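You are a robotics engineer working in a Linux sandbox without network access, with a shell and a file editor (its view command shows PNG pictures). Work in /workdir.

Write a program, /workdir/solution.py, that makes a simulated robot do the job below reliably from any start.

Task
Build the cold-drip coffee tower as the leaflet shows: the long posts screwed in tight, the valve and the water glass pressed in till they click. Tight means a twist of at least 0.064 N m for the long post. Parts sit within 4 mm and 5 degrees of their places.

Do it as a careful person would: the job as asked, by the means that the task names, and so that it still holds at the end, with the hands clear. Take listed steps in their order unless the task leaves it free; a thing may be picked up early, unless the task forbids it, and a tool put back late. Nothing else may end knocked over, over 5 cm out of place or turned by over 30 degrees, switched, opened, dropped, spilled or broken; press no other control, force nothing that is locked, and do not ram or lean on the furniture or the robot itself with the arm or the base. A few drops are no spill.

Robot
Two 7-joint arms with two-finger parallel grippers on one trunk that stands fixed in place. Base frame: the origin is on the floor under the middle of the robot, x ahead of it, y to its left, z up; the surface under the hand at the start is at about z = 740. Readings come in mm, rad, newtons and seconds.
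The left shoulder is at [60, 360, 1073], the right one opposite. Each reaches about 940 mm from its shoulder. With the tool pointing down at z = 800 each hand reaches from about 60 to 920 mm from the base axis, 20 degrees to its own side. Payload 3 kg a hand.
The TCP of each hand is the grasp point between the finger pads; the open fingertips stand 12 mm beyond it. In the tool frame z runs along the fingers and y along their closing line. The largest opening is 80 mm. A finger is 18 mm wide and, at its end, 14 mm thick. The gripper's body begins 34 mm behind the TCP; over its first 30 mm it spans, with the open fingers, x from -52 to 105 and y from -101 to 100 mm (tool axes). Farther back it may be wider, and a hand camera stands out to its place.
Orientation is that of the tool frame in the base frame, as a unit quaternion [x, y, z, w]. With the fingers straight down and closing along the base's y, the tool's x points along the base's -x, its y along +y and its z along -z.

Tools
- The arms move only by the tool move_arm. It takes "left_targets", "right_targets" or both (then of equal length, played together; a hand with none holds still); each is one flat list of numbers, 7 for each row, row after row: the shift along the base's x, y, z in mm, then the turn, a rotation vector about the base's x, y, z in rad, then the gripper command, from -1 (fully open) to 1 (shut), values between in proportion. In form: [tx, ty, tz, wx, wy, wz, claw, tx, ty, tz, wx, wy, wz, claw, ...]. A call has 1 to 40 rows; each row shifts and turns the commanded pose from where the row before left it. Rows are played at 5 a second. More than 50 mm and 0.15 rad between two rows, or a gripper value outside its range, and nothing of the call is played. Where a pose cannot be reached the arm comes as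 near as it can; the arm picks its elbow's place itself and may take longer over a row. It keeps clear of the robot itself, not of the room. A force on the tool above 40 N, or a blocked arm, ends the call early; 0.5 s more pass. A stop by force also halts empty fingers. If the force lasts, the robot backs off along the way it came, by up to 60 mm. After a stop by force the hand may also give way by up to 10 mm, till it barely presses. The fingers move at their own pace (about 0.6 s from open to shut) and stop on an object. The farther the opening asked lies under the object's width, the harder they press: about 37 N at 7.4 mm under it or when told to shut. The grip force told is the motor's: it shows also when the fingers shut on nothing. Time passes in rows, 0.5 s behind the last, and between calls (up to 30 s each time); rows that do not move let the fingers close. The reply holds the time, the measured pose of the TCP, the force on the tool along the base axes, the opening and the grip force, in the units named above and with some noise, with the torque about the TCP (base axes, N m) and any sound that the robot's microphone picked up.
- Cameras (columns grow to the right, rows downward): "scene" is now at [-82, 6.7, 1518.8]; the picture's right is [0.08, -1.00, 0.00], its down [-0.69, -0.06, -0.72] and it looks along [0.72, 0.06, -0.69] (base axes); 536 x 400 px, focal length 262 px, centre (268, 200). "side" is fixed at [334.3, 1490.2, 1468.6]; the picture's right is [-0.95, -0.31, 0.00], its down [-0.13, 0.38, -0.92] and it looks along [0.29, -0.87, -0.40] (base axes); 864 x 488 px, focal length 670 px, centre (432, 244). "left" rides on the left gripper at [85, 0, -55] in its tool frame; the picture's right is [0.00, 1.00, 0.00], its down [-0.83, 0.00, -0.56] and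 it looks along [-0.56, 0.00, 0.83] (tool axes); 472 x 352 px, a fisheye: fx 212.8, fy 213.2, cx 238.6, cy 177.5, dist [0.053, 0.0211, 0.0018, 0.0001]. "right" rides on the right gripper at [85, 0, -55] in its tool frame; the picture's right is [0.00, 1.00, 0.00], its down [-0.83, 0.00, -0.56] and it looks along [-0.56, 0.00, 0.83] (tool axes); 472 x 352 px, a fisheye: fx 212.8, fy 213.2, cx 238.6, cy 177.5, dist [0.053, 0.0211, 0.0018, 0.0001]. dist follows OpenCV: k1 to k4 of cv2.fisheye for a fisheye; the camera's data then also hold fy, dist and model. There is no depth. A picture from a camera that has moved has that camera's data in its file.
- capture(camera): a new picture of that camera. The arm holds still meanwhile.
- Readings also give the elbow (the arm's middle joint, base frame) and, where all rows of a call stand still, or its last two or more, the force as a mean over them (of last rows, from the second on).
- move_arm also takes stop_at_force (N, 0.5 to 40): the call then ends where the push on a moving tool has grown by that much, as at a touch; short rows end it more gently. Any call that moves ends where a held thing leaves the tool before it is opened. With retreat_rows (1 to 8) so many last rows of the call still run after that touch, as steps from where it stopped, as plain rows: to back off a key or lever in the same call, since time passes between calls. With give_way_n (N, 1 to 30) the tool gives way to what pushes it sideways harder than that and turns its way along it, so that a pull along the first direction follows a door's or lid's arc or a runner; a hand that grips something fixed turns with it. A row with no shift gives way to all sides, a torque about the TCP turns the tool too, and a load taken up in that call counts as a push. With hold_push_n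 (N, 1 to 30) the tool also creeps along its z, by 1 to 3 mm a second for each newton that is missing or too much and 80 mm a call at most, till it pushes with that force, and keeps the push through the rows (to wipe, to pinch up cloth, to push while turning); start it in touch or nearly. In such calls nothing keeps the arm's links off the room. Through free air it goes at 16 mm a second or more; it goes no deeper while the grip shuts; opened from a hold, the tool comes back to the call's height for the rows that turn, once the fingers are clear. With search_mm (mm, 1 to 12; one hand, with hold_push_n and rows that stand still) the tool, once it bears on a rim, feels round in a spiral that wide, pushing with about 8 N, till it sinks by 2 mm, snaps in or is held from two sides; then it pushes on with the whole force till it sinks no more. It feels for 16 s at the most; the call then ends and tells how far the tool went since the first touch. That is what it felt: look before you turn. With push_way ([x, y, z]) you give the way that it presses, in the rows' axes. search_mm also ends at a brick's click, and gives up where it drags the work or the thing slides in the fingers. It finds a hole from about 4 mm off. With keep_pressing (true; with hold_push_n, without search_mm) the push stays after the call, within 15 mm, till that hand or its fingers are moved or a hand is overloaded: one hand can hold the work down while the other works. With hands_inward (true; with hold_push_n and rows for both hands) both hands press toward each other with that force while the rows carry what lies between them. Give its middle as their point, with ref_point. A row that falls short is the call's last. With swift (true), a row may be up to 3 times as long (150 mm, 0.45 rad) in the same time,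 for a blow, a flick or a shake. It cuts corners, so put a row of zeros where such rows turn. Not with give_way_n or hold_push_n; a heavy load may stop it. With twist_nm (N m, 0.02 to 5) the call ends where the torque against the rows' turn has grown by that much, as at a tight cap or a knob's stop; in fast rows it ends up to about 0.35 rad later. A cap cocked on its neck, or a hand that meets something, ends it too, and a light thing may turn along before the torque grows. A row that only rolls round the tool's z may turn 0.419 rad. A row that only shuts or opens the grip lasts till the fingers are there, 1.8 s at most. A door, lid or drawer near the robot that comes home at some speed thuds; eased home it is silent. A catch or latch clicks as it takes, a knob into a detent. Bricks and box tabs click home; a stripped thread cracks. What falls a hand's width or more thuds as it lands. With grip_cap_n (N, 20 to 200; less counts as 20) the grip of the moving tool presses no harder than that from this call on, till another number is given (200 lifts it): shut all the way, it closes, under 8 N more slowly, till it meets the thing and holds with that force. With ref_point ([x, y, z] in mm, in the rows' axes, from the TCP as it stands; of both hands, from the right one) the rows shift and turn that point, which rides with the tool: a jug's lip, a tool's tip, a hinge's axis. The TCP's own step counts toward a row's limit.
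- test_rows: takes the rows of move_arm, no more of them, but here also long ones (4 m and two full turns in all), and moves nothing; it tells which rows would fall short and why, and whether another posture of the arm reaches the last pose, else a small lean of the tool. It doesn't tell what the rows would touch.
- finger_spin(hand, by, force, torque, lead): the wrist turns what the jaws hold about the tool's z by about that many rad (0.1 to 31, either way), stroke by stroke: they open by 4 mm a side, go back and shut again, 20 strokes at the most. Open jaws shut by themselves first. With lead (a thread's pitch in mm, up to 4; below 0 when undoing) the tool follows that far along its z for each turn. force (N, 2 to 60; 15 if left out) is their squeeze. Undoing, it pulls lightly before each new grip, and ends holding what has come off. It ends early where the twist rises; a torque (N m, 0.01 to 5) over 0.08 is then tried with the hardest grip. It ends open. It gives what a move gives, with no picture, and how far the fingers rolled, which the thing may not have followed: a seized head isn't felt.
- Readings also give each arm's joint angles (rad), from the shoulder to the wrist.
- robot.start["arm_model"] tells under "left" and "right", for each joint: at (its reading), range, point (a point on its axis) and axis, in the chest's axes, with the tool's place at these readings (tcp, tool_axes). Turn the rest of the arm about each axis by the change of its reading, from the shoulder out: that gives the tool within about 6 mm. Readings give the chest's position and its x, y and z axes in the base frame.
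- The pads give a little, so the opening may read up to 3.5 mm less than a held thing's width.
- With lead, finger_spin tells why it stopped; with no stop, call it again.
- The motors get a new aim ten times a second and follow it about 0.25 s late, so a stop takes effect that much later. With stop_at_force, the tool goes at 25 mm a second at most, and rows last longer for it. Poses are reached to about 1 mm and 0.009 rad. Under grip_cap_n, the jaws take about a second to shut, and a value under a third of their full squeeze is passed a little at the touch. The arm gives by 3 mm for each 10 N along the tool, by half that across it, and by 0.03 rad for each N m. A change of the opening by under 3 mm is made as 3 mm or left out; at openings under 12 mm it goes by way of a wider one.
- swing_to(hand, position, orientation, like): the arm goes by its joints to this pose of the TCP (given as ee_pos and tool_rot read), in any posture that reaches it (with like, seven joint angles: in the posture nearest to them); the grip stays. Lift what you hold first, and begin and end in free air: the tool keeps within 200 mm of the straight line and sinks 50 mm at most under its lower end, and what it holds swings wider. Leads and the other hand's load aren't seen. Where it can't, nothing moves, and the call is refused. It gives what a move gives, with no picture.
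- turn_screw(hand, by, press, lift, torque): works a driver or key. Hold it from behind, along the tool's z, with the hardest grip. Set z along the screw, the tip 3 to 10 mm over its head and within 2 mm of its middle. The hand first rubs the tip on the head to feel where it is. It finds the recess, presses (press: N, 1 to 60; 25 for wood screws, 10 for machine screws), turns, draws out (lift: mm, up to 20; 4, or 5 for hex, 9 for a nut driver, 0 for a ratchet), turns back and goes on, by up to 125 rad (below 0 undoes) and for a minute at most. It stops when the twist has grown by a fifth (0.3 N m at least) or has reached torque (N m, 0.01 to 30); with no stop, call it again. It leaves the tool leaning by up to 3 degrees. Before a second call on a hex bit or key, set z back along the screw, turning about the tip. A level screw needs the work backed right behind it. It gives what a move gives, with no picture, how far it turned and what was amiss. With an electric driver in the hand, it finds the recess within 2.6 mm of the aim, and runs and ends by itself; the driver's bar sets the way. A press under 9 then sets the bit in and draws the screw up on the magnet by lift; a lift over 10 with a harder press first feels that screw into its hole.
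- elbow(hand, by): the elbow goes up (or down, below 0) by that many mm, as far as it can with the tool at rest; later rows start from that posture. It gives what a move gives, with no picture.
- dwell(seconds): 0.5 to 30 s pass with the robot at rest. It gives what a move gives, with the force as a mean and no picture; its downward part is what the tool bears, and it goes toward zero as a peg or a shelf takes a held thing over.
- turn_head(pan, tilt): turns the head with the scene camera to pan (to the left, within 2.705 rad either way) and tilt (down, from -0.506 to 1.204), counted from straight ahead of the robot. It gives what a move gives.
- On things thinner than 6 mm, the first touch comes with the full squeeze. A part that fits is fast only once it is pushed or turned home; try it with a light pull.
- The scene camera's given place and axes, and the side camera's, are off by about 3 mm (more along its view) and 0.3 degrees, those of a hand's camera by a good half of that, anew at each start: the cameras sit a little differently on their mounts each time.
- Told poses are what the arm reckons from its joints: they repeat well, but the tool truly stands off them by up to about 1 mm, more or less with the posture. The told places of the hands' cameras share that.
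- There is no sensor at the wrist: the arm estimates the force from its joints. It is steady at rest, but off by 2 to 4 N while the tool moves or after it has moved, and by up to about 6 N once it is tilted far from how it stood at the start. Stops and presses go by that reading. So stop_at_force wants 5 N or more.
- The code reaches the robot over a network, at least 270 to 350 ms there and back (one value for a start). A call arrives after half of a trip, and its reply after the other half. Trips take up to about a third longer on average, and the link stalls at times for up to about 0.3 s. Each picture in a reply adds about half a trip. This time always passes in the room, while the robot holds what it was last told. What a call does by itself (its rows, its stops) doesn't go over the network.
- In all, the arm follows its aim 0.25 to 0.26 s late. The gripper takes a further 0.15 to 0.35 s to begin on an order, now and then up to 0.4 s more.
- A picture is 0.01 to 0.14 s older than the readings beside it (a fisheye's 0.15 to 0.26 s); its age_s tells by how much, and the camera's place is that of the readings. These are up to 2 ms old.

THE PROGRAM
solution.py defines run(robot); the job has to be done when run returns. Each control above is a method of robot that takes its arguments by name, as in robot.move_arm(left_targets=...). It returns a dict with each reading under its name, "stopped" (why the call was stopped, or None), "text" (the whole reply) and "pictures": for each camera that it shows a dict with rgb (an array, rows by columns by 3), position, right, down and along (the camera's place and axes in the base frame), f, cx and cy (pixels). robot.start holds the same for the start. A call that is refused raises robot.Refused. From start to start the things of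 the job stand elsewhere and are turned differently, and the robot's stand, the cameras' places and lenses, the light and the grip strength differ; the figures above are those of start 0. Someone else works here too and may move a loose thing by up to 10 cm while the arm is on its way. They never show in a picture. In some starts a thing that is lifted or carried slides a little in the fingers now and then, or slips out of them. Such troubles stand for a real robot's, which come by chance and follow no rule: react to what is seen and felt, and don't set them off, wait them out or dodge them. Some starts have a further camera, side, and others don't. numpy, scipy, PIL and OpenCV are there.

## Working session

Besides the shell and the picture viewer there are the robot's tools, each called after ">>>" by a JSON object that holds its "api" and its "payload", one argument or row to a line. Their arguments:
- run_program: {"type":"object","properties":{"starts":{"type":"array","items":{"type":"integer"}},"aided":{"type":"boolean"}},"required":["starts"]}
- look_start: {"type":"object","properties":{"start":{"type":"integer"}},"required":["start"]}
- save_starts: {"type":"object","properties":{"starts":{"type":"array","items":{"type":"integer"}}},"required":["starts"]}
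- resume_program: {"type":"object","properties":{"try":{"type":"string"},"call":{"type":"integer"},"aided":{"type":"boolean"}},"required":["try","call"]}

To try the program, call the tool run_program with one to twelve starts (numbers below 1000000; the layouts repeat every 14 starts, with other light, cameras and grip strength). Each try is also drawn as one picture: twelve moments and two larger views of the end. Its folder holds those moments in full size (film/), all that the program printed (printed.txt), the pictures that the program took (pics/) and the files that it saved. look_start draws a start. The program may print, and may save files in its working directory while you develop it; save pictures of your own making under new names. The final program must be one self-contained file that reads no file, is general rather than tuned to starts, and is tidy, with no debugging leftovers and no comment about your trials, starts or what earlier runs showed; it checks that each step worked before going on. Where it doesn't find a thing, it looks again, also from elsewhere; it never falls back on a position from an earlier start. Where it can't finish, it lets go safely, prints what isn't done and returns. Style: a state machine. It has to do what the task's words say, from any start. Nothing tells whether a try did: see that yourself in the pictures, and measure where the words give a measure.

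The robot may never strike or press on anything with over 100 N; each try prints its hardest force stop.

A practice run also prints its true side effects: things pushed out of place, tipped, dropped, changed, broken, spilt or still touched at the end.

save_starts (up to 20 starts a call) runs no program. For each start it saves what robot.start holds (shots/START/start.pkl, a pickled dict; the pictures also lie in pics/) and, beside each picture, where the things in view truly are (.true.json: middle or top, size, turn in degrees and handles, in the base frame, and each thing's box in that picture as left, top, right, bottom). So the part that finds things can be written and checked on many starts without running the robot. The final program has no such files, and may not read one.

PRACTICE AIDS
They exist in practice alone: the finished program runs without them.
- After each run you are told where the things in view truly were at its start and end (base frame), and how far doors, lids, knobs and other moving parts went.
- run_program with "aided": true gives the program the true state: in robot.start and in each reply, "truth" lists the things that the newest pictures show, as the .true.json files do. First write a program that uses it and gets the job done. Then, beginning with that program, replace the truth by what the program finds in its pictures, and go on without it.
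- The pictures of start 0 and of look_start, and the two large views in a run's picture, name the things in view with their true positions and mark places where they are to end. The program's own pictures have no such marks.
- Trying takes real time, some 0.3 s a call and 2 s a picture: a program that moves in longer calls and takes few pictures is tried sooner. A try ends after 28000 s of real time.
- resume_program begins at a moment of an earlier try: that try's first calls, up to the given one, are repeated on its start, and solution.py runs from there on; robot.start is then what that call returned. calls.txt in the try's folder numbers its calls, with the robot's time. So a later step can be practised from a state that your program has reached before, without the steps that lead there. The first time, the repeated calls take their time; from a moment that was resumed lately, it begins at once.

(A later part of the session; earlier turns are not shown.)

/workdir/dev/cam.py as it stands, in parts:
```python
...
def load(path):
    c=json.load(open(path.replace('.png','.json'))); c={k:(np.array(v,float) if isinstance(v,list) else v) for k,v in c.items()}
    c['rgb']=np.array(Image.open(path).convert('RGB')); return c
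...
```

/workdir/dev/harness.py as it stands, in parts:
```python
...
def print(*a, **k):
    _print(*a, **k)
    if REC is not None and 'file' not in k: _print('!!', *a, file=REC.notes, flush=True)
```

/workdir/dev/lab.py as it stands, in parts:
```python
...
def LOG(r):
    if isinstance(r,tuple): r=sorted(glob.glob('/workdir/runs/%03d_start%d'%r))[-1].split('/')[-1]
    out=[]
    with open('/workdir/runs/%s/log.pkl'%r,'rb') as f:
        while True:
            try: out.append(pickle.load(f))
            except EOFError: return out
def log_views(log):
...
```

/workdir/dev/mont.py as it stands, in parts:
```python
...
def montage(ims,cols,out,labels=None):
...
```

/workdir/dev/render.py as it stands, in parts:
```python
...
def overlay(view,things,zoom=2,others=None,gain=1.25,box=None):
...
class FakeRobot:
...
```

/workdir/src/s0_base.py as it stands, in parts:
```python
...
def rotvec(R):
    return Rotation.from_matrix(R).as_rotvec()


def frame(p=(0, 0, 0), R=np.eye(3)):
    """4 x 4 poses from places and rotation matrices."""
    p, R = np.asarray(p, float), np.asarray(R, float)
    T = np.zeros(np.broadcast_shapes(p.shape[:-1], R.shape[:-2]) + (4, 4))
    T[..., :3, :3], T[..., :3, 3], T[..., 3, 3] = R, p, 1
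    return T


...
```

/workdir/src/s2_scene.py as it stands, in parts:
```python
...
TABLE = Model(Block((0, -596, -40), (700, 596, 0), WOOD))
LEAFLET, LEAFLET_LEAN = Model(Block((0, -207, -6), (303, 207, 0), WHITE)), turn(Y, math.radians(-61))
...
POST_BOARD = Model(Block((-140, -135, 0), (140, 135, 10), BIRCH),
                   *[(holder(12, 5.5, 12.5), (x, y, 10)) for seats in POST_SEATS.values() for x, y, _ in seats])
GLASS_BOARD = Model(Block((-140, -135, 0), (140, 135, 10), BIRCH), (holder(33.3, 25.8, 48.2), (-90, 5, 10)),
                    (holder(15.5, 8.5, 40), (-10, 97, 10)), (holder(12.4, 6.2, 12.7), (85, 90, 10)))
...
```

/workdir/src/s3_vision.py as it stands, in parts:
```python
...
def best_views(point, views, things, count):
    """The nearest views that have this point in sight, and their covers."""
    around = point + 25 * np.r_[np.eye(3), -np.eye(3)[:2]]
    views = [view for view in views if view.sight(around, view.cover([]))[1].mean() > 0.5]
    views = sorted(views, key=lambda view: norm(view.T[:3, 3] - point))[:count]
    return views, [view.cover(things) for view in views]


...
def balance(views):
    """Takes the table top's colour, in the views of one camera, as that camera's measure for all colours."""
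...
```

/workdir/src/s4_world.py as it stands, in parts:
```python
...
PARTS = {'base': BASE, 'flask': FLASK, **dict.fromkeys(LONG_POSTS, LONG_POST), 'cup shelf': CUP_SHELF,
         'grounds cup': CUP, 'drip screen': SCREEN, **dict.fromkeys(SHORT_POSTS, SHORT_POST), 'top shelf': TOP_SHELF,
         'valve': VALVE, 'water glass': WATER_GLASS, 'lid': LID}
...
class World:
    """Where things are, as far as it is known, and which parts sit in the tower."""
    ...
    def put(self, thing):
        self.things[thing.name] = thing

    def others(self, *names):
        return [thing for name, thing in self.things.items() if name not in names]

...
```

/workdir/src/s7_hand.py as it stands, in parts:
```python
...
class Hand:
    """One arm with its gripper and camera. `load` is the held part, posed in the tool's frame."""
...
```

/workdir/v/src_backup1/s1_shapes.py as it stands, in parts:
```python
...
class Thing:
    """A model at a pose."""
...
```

```bash
cd /workdir; cut -c1-260 runs/015_start9/notes.txt
```

```text
0 0s == survey base
34 56s == draw_base base
     shift [-6. 0. 0.] 0.04
     tower 0.82 [-0.05 0.37 1.08] [-0.03 -0.02 0.63]
     base 0.64 [3.54 0.78 0. ]
46 106s == choose base
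     plan l c0.5 tilt0 phi-0 h67 seat
46 106s == grasp flask
     follow flask 0.67 0.67 [-0.7 -0.73 0.42] 0.48 [-0.06 -0.04 0.18] 0.15
     follow flask 0.70 0.70 [-0.01 0.1 -0.23] 0.06 [0.01 0.01 -0.02] 0.01
     at part [-0.15 -0.21 -0.96] [0.7 0.1 -1. ]
     gap 38.40 39.60 [0.46 0.12 2.25]
56 124s == lift flask
     load 0.77 [-0.46 -0.62 0.84] [0.28 -0.11 0. ] gap 38.40
58 125s == carry flask
     setting l c0.0 tilt0 phi0 h68
59 134s == insert flask
     load 0.79 [-0.08 -0.02 -0.1 ] [0.15 -0.17 0. ] gap 38.40
     tower 0.80 [-0.2 -1.04 0.69] [0.07 -0.02 -0.89]
     supports [0. 0. 0.] -0.01
     load 0.79 [0.21 -0.16 -0.07] [0.17 0.21 -0. ] gap 38.40
     tower 0.84 [-0.09 0.02 0.76] [0.09 -0.02 0.56]
     supports [0. 0. 0.] 0.03
     [67] move_arm: stopped in row 9 (left hand): the force on the tool changed by as much as was asked; the commanded pose now li
     peck [0. 0.] [0.06 0.09 8.62] [0.79 -0.02 -0.17] [-0.1 -0.5 0.4]
70 149s == check flask
     tower 0.68 [0.01 0.24 0.61] [0.07 0.04 0.31]
     check 0.67 [0.61 0.02 1.71] 0.88
     TRUTH flask [1.4 0.1 -0.2] 0 base [0.4 0.1 -0. ] 0
71 149s == choose flask
     plan l c0.0 tilt0 phi0 h107 seat
71 149s == grasp long post 1
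     follow long post 1 0.75 0.77 [-0.1  0.07 0.26] 0.23 [-0.01 -0.57 1.5 ] 1.79
     follow long post 1 0.78 0.78 [0.1 -0.24 0.6 ] 0.77 [-0.01 -0.35 0.38] 0.73
     at part [0.33 -0.27 -1.47] [1. -1.4 1.5]
     gap 15.00 14.40 [0.62 -2.16 -0.35]
82 170s == lift long post 1
     load 0.70 [0.67 0.91 -0.2 ] [-0.22 -0.15 -0. ] gap 15.00
84 171s == carry long post 1
     setting l c0.0 tilt0 phi0 h108
85 177s == insert long post 1
     load 0.77 [1.32 -0.1 -0.05] [0.09 0.48 -0. ] gap 15.00
     tower 0.78 [0.47 0.45 1.14] [-0.08 0.56 -0.18]
     supports [-0.16 -0.02 0. ] -0.01
     load 0.74 [0.35 -0.07 -0.19] [0.03 0.03 -0. ] gap 15.00
     tower 0.77 [-0.07 -0.11 1.14] [-0.08 0.64 -0.16]
     supports [-0.11 -0.02 0. ] 0.08
     [93] move_arm: stopped in row 9 (left hand): the force on the tool changed by as much as was asked; the commanded pose now li
     peck [0. 0.] [0.44 0.05 12.88] [-0.16 -0.15 5.98] [-1.6 -0.6 -0.8]
93 189s == screw long post 1
     spin [1.24 -0.05 109.36] [1.07 -0.44 -0.57] right_elbow: [30.9, -381.2, 1398.0]
chest position: [0.1, -0.0, 1072.9]
chest axes: [[1.0, 0.0, 0.0], [0.0, 1.0, 0.0], [0.0, 0.0, 1.0]]
head pan, tilt: [-0.019, 0.915]
fingers rolled: 6.283
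strokes: 3
     spin [1.24  0.95 107.86] [0.35 0.49 -1.83] right_elbow: [30.9, -381.2, 1398.0]
chest position: [0.1, -0.0, 1072.9]
chest axes: [[1.0, 0.0, 0.0], [0.0, 1.0, 0.0], [0.0, 0.0, 1.0]]
head pan, tilt: [-0.019, 0.915]
fingers rolled: 6.283
strokes: 3
     spin [0.94  2.35 107.66] [0.77 0.25 -0.19] right_elbow: [30.9, -381.2, 1398.0]
chest position: [0.1, -0.0, 1072.9]
chest axes: [[1.0, 0.0, 0.0], [0.0, 1.0, 0.0], [0.0, 0.0, 1.0]]
head pan, tilt: [-0.019, 0.915]
fingers rolled: 6.283
strokes: 3
     [97] finger_spin: the twist at the wrist rose to the torque asked for
     spin [1.84  3.35 106.36] [0.  -0.57 -0.7 ] .0, 1072.9]
chest axes: [[1.0, 0.0, 0.0], [0.0, 1.0, 0.0], [0.0, 0.0, 1.0]]
head pan, tilt: [-0.019, 0.915]
fingers rolled: 5.62
strokes: 4
stopped: the twist at the wrist rose to the torque asked for
98 311s == check long post 1
     tower 0.70 [1.72 3.83 0.8 ] [0.03 0.31 0.88]
     check 0.56 [-1.62 -0.98 0.86] 0.98
     TRUTH long post 1 [0.7 -0.3 0.1] 0 base [0.3 -0.1 -0. ] 0
99 311s == choose long post 1
     plan l c0.0 tilt0 phi-0 h107 seat
99 311s == grasp long post 2
     follow long post 2 0.74 0.75 [-0.14 0.21 -0.15] 0.32 [1.02 1.84 0.72] 2.53
     follow long post 2 0.78 0.78 [-0.09 -0.12 0.58] 0.06 [0.94 1.68 1.7 ] 3.44
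     at part [0.61 0.31 -1.27] [-0.4 -0.3 0.5]
     gap 15.00 14.40 [-0.28 -0.26 0.49]
109 331s == lift long post 2
     load 0.80 [-0.01 -0.3 -0.15] [0.28 -0.05 0. ] gap 15.00
111 333s == carry long post 2
     setting l c0.0 tilt0 phi0 h108
112 341s == insert long post 2
     load 0.74 [0.07 0.14 -0.29] [-0.05 -0.24 -0. ] gap 15.00
     tower 0.72 [-0.04 -0.01 0.9 ] [0.12 0.17 -1.6 ]
     supports [-0.12 0.02 0. ] 0.04
     load 0.70 [0.28 0.01 -0.26] [-0.  -0.08 -0. ] gap 15.00
     tower 0.69 [0.3 0.07 0.91] [0.11 0.13 -0.89]
     supports [-0.11 0.03 0. ] 0.01
     [120] move_arm: stopped in row 5 (left hand): the force on the tool changed by as much as was asked; the commanded pose now li
     peck [0. 0.] [1.2 -0.44 13.09] [0.18 -0.58 10.99] [-0.6 -1.  0.4]
     [124] move_arm: stopped in row 9 (left hand): the force on the tool changed by as much as was asked; the commanded pose now li
     peck [-0.25 0.5 ] [-0.12 0.22 12.89] [-0.93 0.5  5.59] [-0.9 0.4 0.2]
124 358s == screw long post 2
     spin [-0.31 -0.49 109.41] [0.52 -0.71 0.3 ] right_elbow: [30.9, -381.2, 1398.0]
chest position: [0.1, -0.0, 1072.9]
chest axes: [[1.0, 0.0, 0.0], [0.0, 1.0, 0.0], [0.0, 0.0, 1.0]]
head pan, tilt: [-0.019, 0.915]
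fingers rolled: 6.283
strokes: 4
     spin [-1.11 -0.59 108.11] [0.16 -1.13 0.87] right_elbow: [30.9, -381.2, 1398.0]
chest position: [0.1, -0.0, 1072.9]
chest axes: [[1.0, 0.0, 0.0], [0.0, 1.0, 0.0], [0.0, 0.0, 1.0]]
head pan, tilt: [-0.019, 0.915]
fingers rolled: 6.283
strokes: 4
     spin [-0.81 -0.39 107.11] [0.01 -0.73 -0.17] right_elbow: [30.9, -381.2, 1398.0]
chest position: [0.1, -0.0, 1072.9]
chest axes: [[1.0, 0.0, 0.0], [0.0, 1.0, 0.0], [0.0, 0.0, 1.0]]
head pan, tilt: [-0.019, 0.915]
fingers rolled: 6.283
strokes: 4
     [128] finger_spin: the twist at the wrist rose to the torque asked for
     spin [-0.81 -0.09 106.71] [1.17 -0.42 1.22] 0, 1072.9]
chest axes: [[1.0, 0.0, 0.0], [0.0, 1.0, 0.0], [0.0, 0.0, 1.0]]
head pan, tilt: [-0.019, 0.915]
fingers rolled: 5.794
strokes: 5
stopped: the twist at the wrist rose to the torque asked for
129 487s == check long post 2
     tower 0.70 [-0.73 1.09 1.36] [0.02 0.25 0.33]
     check 0.71 [1.01 -4.07 -0. ] 0.76
     TRUTH long post 2 [0. -0.6 0.1] 0 base [-0.2 -0.2 -0. ] 0
130 487s == choose long post 2
     plan l c0.0 tilt0 phi-0 h107 seat
130 487s == grasp long post 3
     follow long post 3 0.77 0.77 [0.16 -0.19 0.23] 0.21 [0.1  0.31 -0.71] 0.12
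     follow long post 3 0.82 0.82 [-0.29 -0.26 0.61] 0.15 [-0.03 -0.09 0.17] 0.06
     at part [0.23 -0.31 -0.96] [-0.3 -0.2 -1. ]
     gap 15.00 14.40 [-0.34 -0.38 -0.98]
140 507s == lift long post 3
     load 0.83 [-0.2  0.27 -0.26] [0.04 -0.15 0. ] gap 15.00
142 508s == carry long post 3
     setting l c0.0 tilt0 phi0 h107
143 513s == insert long post 3
     load 0.75 [-0.26 -0.04 -0.06] [0.02 -0.14 0. ] gap 15.00
     tower 0.77 [-0.05 -0.28 0.71] [-0.03 0.05 1.07]
     supports [-0.1 -0.02 0. ] 0.07
     load 0.73 [0.2 -0.13 -0.1 ] [0.08 -0.02 0. ] gap 15.00
     tower 0.80 [-0.13 0.06 0.8 ] [-0.1  0.09 0.04]
     supports [-0.11 -0.03 0. ] 0.07
     peck [0. 0.] [0.3  0.21 13.29] [0.28 0.18 5.49] [-2. -3.2 6.1]
151 524s == screw long post 3
     spin [-0.38 -1.4 109.19] [-0.48 0.2 -1.15] right_elbow: [30.9, -381.2, 1398.0]
chest position: [0.1, -0.0, 1072.9]
chest axes: [[1.0, 0.0, 0.0], [0.0, 1.0, 0.0], [0.0, 0.0, 1.0]]
head pan, tilt: [-0.019, 0.915]
fingers rolled: 6.283
strokes: 3
     spin [0.32  0.1 108.59] [-0.95 -0.49 -0.83] right_elbow: [30.9, -381.2, 1398.0]
chest position: [0.1, -0.0, 1072.9]
chest axes: [[1.0, 0.0, 0.0], [0.0, 1.0, 0.0], [0.0, 0.0, 1.0]]
head pan, tilt: [-0.019, 0.915]
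fingers rolled: 6.283
strokes: 4
     spin [-0.08 -0.7 106.99] [1.03 -1.95 0.08] right_elbow: [30.9, -381.2, 1398.0]
chest position: [0.1, -0.0, 1072.9]
chest axes: [[1.0, 0.0, 0.0], [0.0, 1.0, 0.0], [0.0, 0.0, 1.0]]
head pan, tilt: [-0.019, 0.915]
fingers rolled: 6.283
strokes: 4
     [155] finger_spin: the twist at the wrist rose to the torque asked for
     spin [-0.88 -0.4 105.59] [-1.49 -1.38 0.12] 0, 1072.9]
chest axes: [[1.0, 0.0, 0.0], [0.0, 1.0, 0.0], [0.0, 0.0, 1.0]]
head pan, tilt: [-0.019, 0.915]
fingers rolled: 5.637
strokes: 5
stopped: the twist at the wrist rose to the torque asked for
156 645s == check long post 3
     tower 0.68 [0.26 -0.67 0.99] [0.14 0.37 -0.38]
     check 0.41 [-0.19 0.51 1.95] 0.23
     TRUTH long post 3 [0. 0.2 0.1] 0 base [-0.3 -0.3 -0. ] 0
157 645s == choose long post 3
     plan l c0.7 tilt0 phi0 h5 seat
157 645s == grasp cup shelf
     follow cup shelf 0.57 0.59 [-0.  0.21 0.28] 0.18 [-0.03  0.05 -10.68] 179.91
     follow cup shelf 0.58 0.58 [-0.  0.14 0.08] 0.12 [0.01 0.01 0. ] 0.02
     at part [0.47 0.32 -0.68] [0.6 -0.2 -0.4]
     gap 50.30 51.30 [0.6 -0.12 -0.2 ]
167 663s == lift cup shelf
     load 0.65 [-0.02 0.37 0.1 ] [0.17 0.02 -0.56] gap 50.30
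169 664s == carry cup shelf
     setting l c0.0 tilt0 phi-0 h6
170 670s == insert cup shelf
     load 0.62 [-0.06 -0.07 -0. ] [-0.14 -0.03 0.01] gap 50.30
     tower 0.81 [-0.27 -0.19 0.48] [-0.03 0.16 -0.33]
     supports [0.01 0.04 -0. ] 0.05
     load 0.63 [0.01 0.03 0.02] [-0.01 -0.04 -0.06] gap 50.30
     tower 0.79 [-0.18 0.05 0.56] [-0.1  0.22 0. ]
     supports [-0.01 0.08 -0. ] 0.07
     [178] move_arm: stopped in row 13 (left hand): the force on the tool changed by as much as was asked; the commanded pose now l
     peck [0. 0.] [-0.01 0.19 14.93] [-0.73 -0.33 -0.38] [-0.9 -1.6 -0.6]
181 687s == check cup shelf
     tower 0.36 [0.16 -0.  0.82] [0.16 0.01 0.09]
     check 0.61 [-0.06 0.18 0.65] 0.30
     TRUTH cup shelf [1. 0.8 0.6] 0 base [-0. -0.2 -0. ] 0
182 687s == choose cup shelf
     plan l c2.5 tilt37 phi-45 h66 seat
182 687s == grasp grounds cup
     follow grounds cup 0.61 0.48 [-0.57 -0.15 0.88] 0.91 [0.8 -0.5  3.96] 24.61
     follow grounds cup 0.66 0.42 [0.09 -0.08 0.15] 0.19 [-4.68 -6.65 -0.71] 81.46
     at part [1.03 0.02 -1.08] [-0.5 0.1 1.2]
     gap 49.30 50 [-0.09 -0.53 1.43]
192 706s == lift grounds cup
     load 0.59 [0.48 0.14 -0.29] [0.1  0.38 -0.1 ] gap 49.30
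194 707s == carry grounds cup
     setting l c0.8 tilt45 phi-45 h66
195 714s == insert grounds cup
     load 0.53 [0.49 -0.13 -0.23] [0.14 0.13 -0.14] gap 49.30
     tower 0.56 [-0.25 0.32 0.49] [-0.  0.15 -0.11]
     supports [-0.01 0.03 -0. ] 0.04
     load 0.58 [-0.7 -0.1  0.33] [-0.03 -0.52 0.03] gap 49.30
     tower 0.53 [0.12 0.51 0.67] [0.21 0.12 0.04]
     supports [-0.01 0.01 0. ] -0.03
     [203] move_arm: stopped in row 24 (left hand): the force on the tool changed by as much as was asked; the commanded pose now l
     peck [0. 0.] [-0.13 -0.81 31. ] [0.51 0.42 -1.03] [-1.8 0.6 2.6]
206 734s == check grounds cup
     tower 0.58 [0.09 -0.58 1.1 ] [0.27 -0.11 -0.21]
     check 0.60 [-0.31 -0.53 1.19] 0.41
     TRUTH grounds cup [0. -0.4 -0.6] 0 base [0. -0.4 -0. ] 0
207 734s == choose grounds cup
     plan r c1.3 tilt7 phi15 h32 seat
207 734s == grasp drip screen
     follow drip screen 0.06 0.25 [-0.28 0.36 -0.24] 0.14 [-17.74 32.21 -0.32] 50.68
!! drip screen: it is no longer there
210 744s == recover drip screen
210 744s == choose drip screen
210 744s == search drip screen
218 756s == choose drip screen
     plan r c1.4 tilt15 phi-15 h32 seat
218 756s == grasp drip screen
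     follow drip screen 0.50 0.49 [0.44 -0.28 0.96] 0.38 [-1.95 -0.08 1.29] 0.96
     follow drip screen 0.49 0.48 [0.12 0.01 0.64] 1.68 [-2.78 -0.25 -0.26] 5.65
     at part [-0.69 0.04 0.03] [-0.8 -0.2 1.5]
     gap 11.90 13 [-0.94 -0.23 1.44]
227 776s == lift drip screen
     load 0.69 [-0.08 -0.11 -0.42] [0.03 0.73 -0.01] gap 11.90
229 777s == carry drip screen
     setting r c0.7 tilt15 phi-15 h31
     [230] move_arm: stopped in row 9 (right hand): the held thing left the tool; the commanded pose is now the measured one
     [230] heard: thud
!! drip screen: the drip screen has slipped out
230 781s == recover drip screen
230 781s == choose drip screen
230 781s == search drip screen
238 792s == choose drip screen
     plan NONE seat
!! drip screen: no hand can get at it
238 792s == give_up drip screen
!! Not done: drip screen, short post 1, short post 2, short post 3, top shelf, valve, water glass, lid
```

```bash
cd /workdir; f(){ grep -v '^chest\|^head\|^fingers\|^strokes\|^stopped\|supports\|move_arm: stopped in row.*changed by' $1 | sed 's/right_elbow.*//' | cut -c1-150; }; f runs/015_start5/notes.txt | sed -n '/insert long post 2/,$p'; echo ------8; f runs/015_start8/notes.txt | sed -n '1,8p;/insert long post 1/,/choose long post 1/p;/== lift cup shelf/,/recover/p' | head -60; echo -----1; f runs/015_start1/notes.txt | tail -8
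```

```text
100 315s == insert long post 2
     load 0.56 [-0.18 0.4  0.13] [-0.4 -0.18 -0.01] gap 13.80
     tower 0.80 [0.36 -0.02 1.24] [-0.19 0.  0.04]
     load 0.50 [0.48 1.75 0.18] [-0.47 0.2 -0. ] gap 13.80
     tower 0.80 [-0.17 -0.04 1.17] [-0.24 -0.03 -0.02]
     [106] move_arm: stopped in row 3 (left hand): the force on the tool passed its limit at 43 N (the readings are from after the 
     peck [0. 0.] [2.95 -1.52 21.1 ] [2.13 -0.19 21.1 ] [1.1 1.6 1. ]
     [112] move_arm: stopped in row 4 (left hand): the force on the tool passed its limit at 41 N (the readings are from after the 
     peck [0. 0.] [2.43 -1.17 20.9 ] [3.51 -1.07 21.1 ] [0.4 0.9 1.8]
     [116] move_arm: stopped in row 4 (left hand): the force on the tool passed its limit at 41 N (the readings are from after the 
     peck [0. 0.] [1.99 -1.42 20.9 ] [3.18 -1.55 21. ] [0.5 1.5 2.6]
     [120] move_arm: stopped in row 5 (left hand): the force on the tool passed its limit at 43 N (the readings are from after the 
     peck [0. 0.] [2.26 -1.36 21.1 ] [3.06 -1.26 20.5 ] [-0.8 1.7 2.9]
     peck [0. 0.] [1.54 -0.86 16.2 ] [-0.69 0.06 16.01] [-0.3 0.7 1.8]
     peck [0.5 0. ] [1.05 0.27 16. ] [1.47 0.48 16. ] [0.1 2.2 -0.1]
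     peck [0.5 -0.25] [1.05 -0.63 16. ] [0.49 -0.19 16.01] [0.9 0.8 1. ]
     peck [0.25 0.75] [-0.19 1.12 16.12] [0.17 0.44 16.21] [-0.4 2. -0.4]
     peck [-0.25 -1. ] [0.81 -1.43 16. ] [-0.1 -1.04 16.01] [0.6 2.3 0.4]
     peck [-0.75 1.25] [-0.36 1.1 16.1 ] [0.29 1.32 16.01] [0.1 1.5 -0.4]
     peck [-1. 1.] [-0.73 0.56 12.7 ] [-1.84 0.2 10.31] [0.5 1.9 -0.1]
     peck [-1. 1.] [-0.98 1.11 14.72] [-1.6  1.44 10.21] [-0.1 4.6 0.9]
     peck [-1.25 -1. ] [-0.27 -1.58 16.11] [-0.03 -1.19 16.01] [0.  1.7 -1.2]
     peck [-1.25 -1. ] [-1.86 0.  10.3 ] [-2.04 0.13 10.31] [-5.  3.9 3.5]
!! long post 2: it does not go in
161 406s == recover long post 2
161 406s == give_up long post 2
!! Not done: long post 2, long post 3, cup shelf, grounds cup, drip screen, short post 1, short post 2, short post 3, top shelf, valve, water glass, l
------8
0 0s == survey base
34 51s == draw_base base
     shift [-36. -18.  0.] 0.07
     tower 0.69 [-0.09 -0.8  0.42] [0.04 0.07 0.31]
     base 0.56 [6.03 -1.36 0. ]
43 99s == choose base
     plan r c0.4 tilt0 phi-0 h67 seat
43 99s == grasp flask
83 178s == insert long post 1
     load 0.69 [-0.09 -0.06 -0.06] [0.05 -0.02 0. ] gap 14.70
     tower 0.69 [1.52 1.25 1.18] [0.32 -0.03 -0.01]
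     load 0.69 [-0.02 0.03 -0.06] [-0.01 -0.01 -0. ] gap 14.70
     tower 0.73 [-0.31 0.06 1.27] [0.44 -0.04 1.21]
     peck [0. 0.] [-0.28 -0.28 12.51] [-0.17 0.24 3.31] [-1.  0.6 0.8]
91 190s == screw long post 1
     spin [-0.14  1.04 109.21] [0.34 0.49 -0.91] 

     spin [-0.24  1.24 107.51] [-1.17 -1.03 -1.67] 

     spin [0.56  1.54 105.71] [-1.18 -1.04 -1.21] 

     [95] finger_spin: the twist at the wrist rose to the torque asked for
     spin [-0.34  1.44 104.31] [-1.41 -0.04 -2.73] .1, 1073.0]
96 320s == check long post 1
     tower 0.66 [-0.94 1.8  1.01] [0.18 -0.05 -0.5 ]
     check 0.63 [-0.25 -0.07 0.33] 1.08
     TRUTH long post 1 [-0.3 -1.1 0.1] 0 base [0.2 -0.6 -0. ] 0
97 320s == choose long post 1
161 646s == lift cup shelf
     load 0.59 [-0.71 0.3 -0.13] [0.01 0.16 -0.63] gap 50.60
163 648s == carry cup shelf
     setting l c0.0 tilt0 phi-0 h9
164 657s == insert cup shelf
     load 0.53 [0.31 0.21 -0.06] [-0.07 0.24 -0.09] gap 50.60
     tower 0.20 [1.45 -2.16 0.03] [0.03 0.01 0.13]
     load 0.53 [0.02 0.07 0.04] [0.12 -0.2 -0.06] gap 50.60
     tower 0.18 [0.86 -0.24 -0.01] [0.04 0.01 0.76]
     peck [0. 0.] [-0.25 -0.06 15.26] [0.07 -0.98 13.65] [0.6 -0.7 -0.2]
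     peck [-0.33 0.98] [-0.7  0.87 15.16] [-0.51 0.61 13.56] [-1.2 -0.4 -1.2]
     peck [1.62 0.65] [1.7  1.27 15.06] [2.  1.04 13.45] [-0.3 0.3 -1.4]
     peck [-1.95 -0.65] [-1.45 -0.83 14.66] [-1.33 -0.96 13.56] [-0.6 0.3 -1.5]
     peck [1.62 -0.98] [2.54 -0.51 14.96] [3.17 -0.76 13.56] [-1. -0.2 -0.2]
     peck [0.  2.27] [-0.33 2.34 14.96] [-0.13 2.34 13.46] [-0.3 -0.1 -0.9]
     peck [0.98 -1.3 ] [0.87 -1.01 15.46] [0.57 -1.46 13.46] [-0.5 -1.3 -1.3]
     peck [-2.27 0.98] [-2.08 0.49 14.76] [-2.13 0.34 13.55] [0. -0.9 -0.2]
     peck [0.98 0.32] [0.72 0.01 15.46] [0.95 -0.46 13.76] [-1.3 -0.3 -1.3]
     peck [-0.98 -2.93] [-0.45 -2.84 14.56] [-0.35 -3.06 13.46] [-2.2 -0.3 -0.4]
     peck [-2.27 2.27] [-1.25 1.81 14.26] [-2.18 1.46 13.16] [-0.6 -0.2 -1.9]
     peck [1.95 -2.27] [1.22 -2.21 14.56] [1.7 -2.24 13.46] [-0.8 -0.8 -3.1]
     peck [-2.27 -1.95] [-2.21 -2.01 15.25] [-1.8 -2.28 13.45] [-0.5 0.6 -1.1]
     peck [0.98 1.95] [0.62 2.24 15.16] [1.6  1.92 13.65] [-0.2 -0.6 -1.3]
!! cup shelf: it does not go in
225 756s == recover cup shelf
-----1
     follow cup shelf 0.60 0.66 [0.23 0.11 -0.12] 0.06 [-0.   0.05 -10.67] 179.93
!! cup shelf: it lies otherwise than it did
169 670s == recover cup shelf
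169 670s == choose cup shelf
     plan NONE seat
!! cup shelf: no hand can get at it
169 670s == give_up cup shelf
!! Not done: cup shelf, grounds cup, drip screen, short post 1, short post 2, short post 3, top shelf, valve, water glass, lid
```

```bash
cd /workdir; f(){ grep -v '^chest\|^head\|^fingers\|^strokes\|^stopped\|supports\|move_arm: stopped in row.*changed by\|^$' $1 | sed 's/right_elbow.*//' | cut -c1-150; }; f runs/015_start5/notes.txt | sed -n '/screw long post 1/,/insert long post 2/p'; echo -----8;  f runs/015_start8/notes.txt | sed -n '/insert long post 2/,/choose long post 3/p' | grep -v 'follow\|load\|gap\|=='
```

```text
79 157s == screw long post 1
     spin [-0.07  0.64 110.53] [1.01 1.39 0.22] ]

     spin [0.93  0.94 109.13] [0.14 1.85 -0.29] ]

     spin [1.43  3.34 108.33] [0.63 0.32 -0.27] ]

     [83] finger_spin: the twist at the wrist rose to the torque asked for
     spin [1.93  4.44 108.13] [0.35 -0.83 0.04] .0, 1073.0]
84 289s == check long post 1
     tower 0.72 [2.67 4.1 0.7 ] [-0.12 -0.09 1.96]
     check 0.64 [0.02 0.5 1.24] 0.42
     TRUTH long post 1 [-0. -0.4 0.1] 0 base [0.2 -1.2 -0. ] 0
85 289s == choose long post 1
     plan l c0.0 tilt0 phi-0 h107 seat
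85 289s == grasp long post 2
     follow long post 2 0.74 0.74 [0.42 0.1 0.74] 0.33 [-0.29 0.86 1.6 ] 0.44
     follow long post 2 0.80 0.80 [-0.09 0.32 0.55] 0.22 [-0.06 0.18 0.29] 0.11
     at part [0.34 0.28 -1.29] [0.9 0.3 1. ]
     gap 15.00 14.40 [0.66 1.05 1.27]
97 309s == lift long post 2
     load 0.57 [0.1 0.54 0.24] [0.04 -0.26 -0. ] gap 13.80
99 310s == carry long post 2
     setting l c0.0 tilt0 phi0 h108
100 315s == insert long post 2
-----8
     tower 0.66 [-0.25 -0.58 1.41] [0.46 -0.15 -0.97]
     tower 0.64 [0.05 0.05 1.3 ] [0.58 -0.18 -0.15]
     peck [0. 0.] [-0.14 -0.09 12.96] [0.57 -0.58 5.46] [-0.4 -0.1 0.7]
     spin [-0.55  0.3 108.98] [0.14 -0.18 -1.32] 

     spin [-0.85 -0.1 106.88] [-0.75 -1.12 -0.62] 

     spin [-1.25  0.5 105.18] [-1.07 -0.14 -0.85] 

     [123] finger_spin: the twist at the wrist rose to the torque asked for
     spin [-1.55  0.5 103.68] [-0.29 -1.17 -0.93] .1, 1073.0]
     tower 0.65 [-1.04 -0.21 0.99] [0.37 -0.14 -0.17]
     check 0.37 [0.72 -0.18 1.58] 0.26
     TRUTH long post 2 [0. -0.8 0.1] 0 base [-0.6 0.1 -0. ] 0
     plan l c1.6 tilt0 phi-0 h107 seat
     at part [0.32 0.42 -1.35] [-1.4 -1.  0. ]
     setting l c1.3 tilt0 phi-0 h107
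     tower 0.67 [0.05 0.42 1.92] [0.22 -0.02 0.82]
     tower 0.68 [-0.  -0.14 1.74] [0.23 0.03 -0.02]
     peck [0. 0.] [-0.22 -0.39 13.09] [0.42 0.1 4.59] [2.1 1.2 2.7]
     spin [6.55  1.09 108.91] [-0.48 0.56 -1.29] 

     [148] finger_spin: the arm has no room for the strokes
     spin [5.65 16.19 108.21] [0.5 -0.1 -1.2] sition: [-0.1, 0.1, 1073.0]
     tower 0.16 [1.64 2.03 -0.17] [0.03 0.01 1.16]
     check 0.05 [0.7 0.32 0.04] 0.38
     TRUTH long post 3 [7.7 1.8 3.1] 0 base [7.7 8.8 -0. ] 0
```

View /workdir/runs/015_start8/film.png

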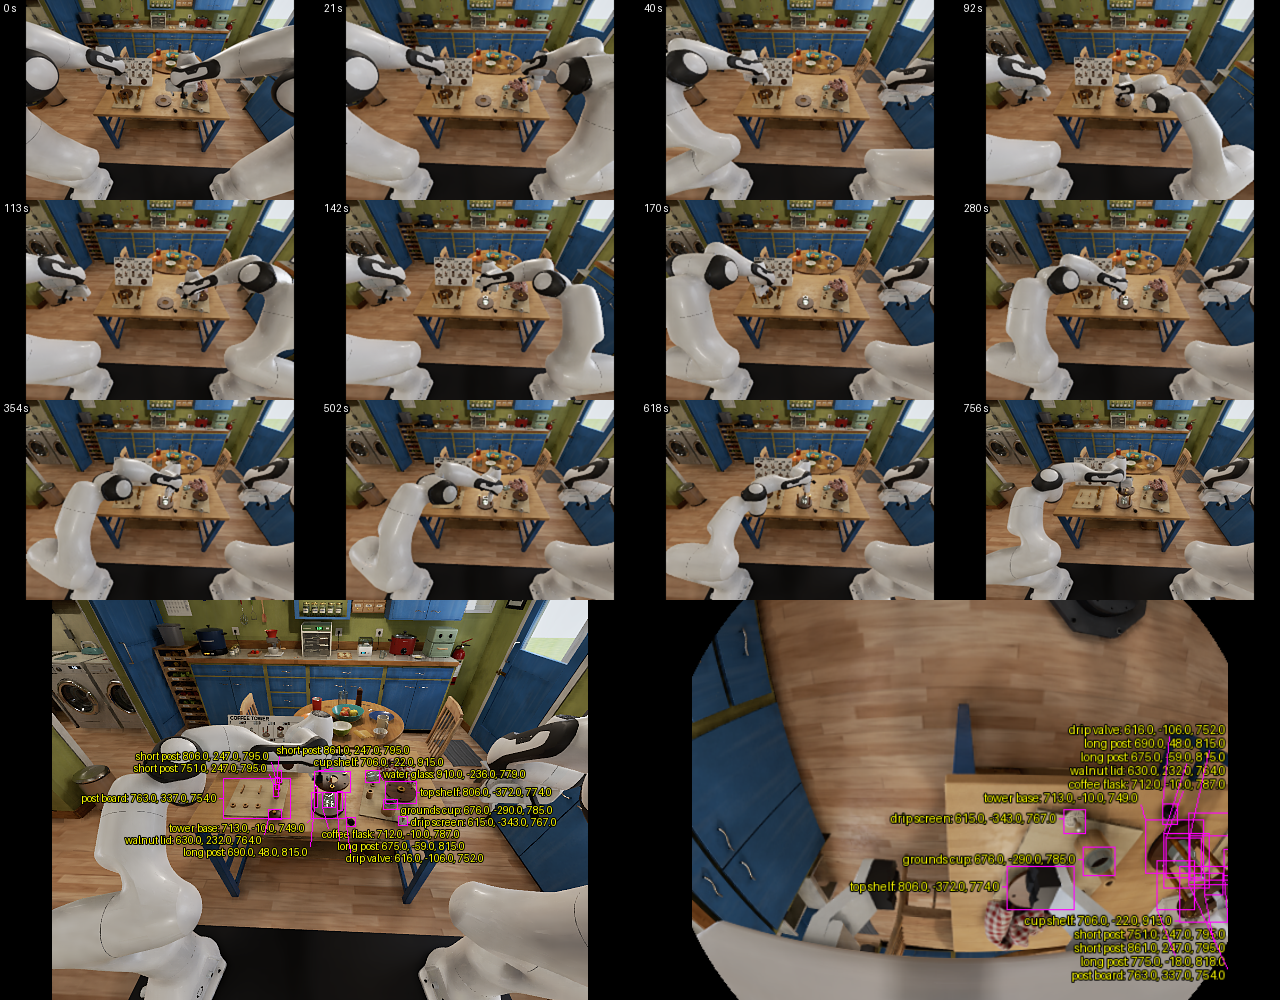

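```bash
cd /workdir/dev; cat >> render.py <<'E'
ALLM=dict(PARTS,**{'post board':POST_BOARD,'glass board':GLASS_BOARD,'leaflet':LEAFLET})
def run_dir(no,s): return sorted(glob.glob('/workdir/runs/%03d_start%d*'%(no,s)))[-1]
def worlds(no,s):
    out=[]
    with open(run_dir(no,s)+'/worlds.pkl','rb') as f:
        while True:
            try: n,P,built=pickle.load(f)[:3]
            except EOFError: return out
            w=World(); w.built=built; w.n=n
            for k,T in P.items():
                if k=='table': w.table=Thing(k,TABLE,T)
                else: w.put(Thing(k,ALLM[k],T))
            out.append(w)
def run_views(no,s):
    log=LOG((no,s)); V,eyes=log_views(log)
    for e in eyes.values(): balance([v for v in V[:16] if v.eye is e])
    return log,{v.n:v for v in V},[Hand(FakeRobot(log[0][2]),h) for h in('right','left')]
E
cat > t9.py <<'E'
from render import *
for s in (1,5,8,9):
    log,V,hands=run_views(15,s); D={'left':[],'right':[]}
    for n,v in V.items():
        r=log[n-1][2]
        if v.hand+'_ee_pos' in r:
            T=frame(r[v.hand+'_ee_pos'],Rotation.from_quat(r[v.hand+'_tool_rot']).as_matrix()); E=inv(T)@v.tool; D[v.hand].append(np.r_[E[:3,3],rotvec(E[:3,:3])*1000])
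    for h in D: print(s,h,np.median(D[h],0),np.std(D[h],0))
log,V,hands=run_views(15,5); ims=[V[n].rgb for n in V if 93<n<104]
log,V,hands=run_views(15,9); w=worlds(15,9)[-1]; print(w['drip screen'].axis, w['drip screen'].middle)
near,_=best_views(w['drip screen'].middle,[v for n,v in V.items() if n>230],[],2)
ims+=[overlay(v,[w['drip screen']],1,w.others()) for v in near]
montage(ims,3,'/workdir/v/a.png')
E
python3 t9.py
```

```text
1 left [ 0.12  0.05 -1.22  0.42  1.49 -0.15] [0.18 0.18 0.24 0.94 1.06 1.15]
1 right [ 0.02 -0.09 -0.02 -0.04  1.75 -0.54] [0.36 0.29 0.21 1.24 0.85 1.29]
5 left [ 0.2   0.03 -0.89 -0.01  1.54  0.29] [0.29 0.19 0.2  0.75 0.91 1.51]
5 right [-0.06 -0.   -0.05  0.62  1.14 -0.32] [0.29 0.33 0.18 0.59 0.84 2.07]
8 left [ 0.12  0.12 -0.91  0.4   1.26 -1.27] [0.19 0.22 0.21 1.01 0.89 1.33]
8 right [ 0.04  0.33 -0.1   0.16  1.09 -1.03] [0.25 0.36 0.3  1.03 1.23 1.82]
9 left [ 0.13 -0.05 -0.92 -0.27  1.46  1.08] [0.37 0.16 0.21 1.36 1.08 1.02]
9 right [-0.05 -0.11 -0.11  0.17  0.94  1.33] [0.39 0.3  0.23 1.19 1.23 1.76]
[ 0.02  0.93 -0.38] [679.16 -67.14 753.27]
```

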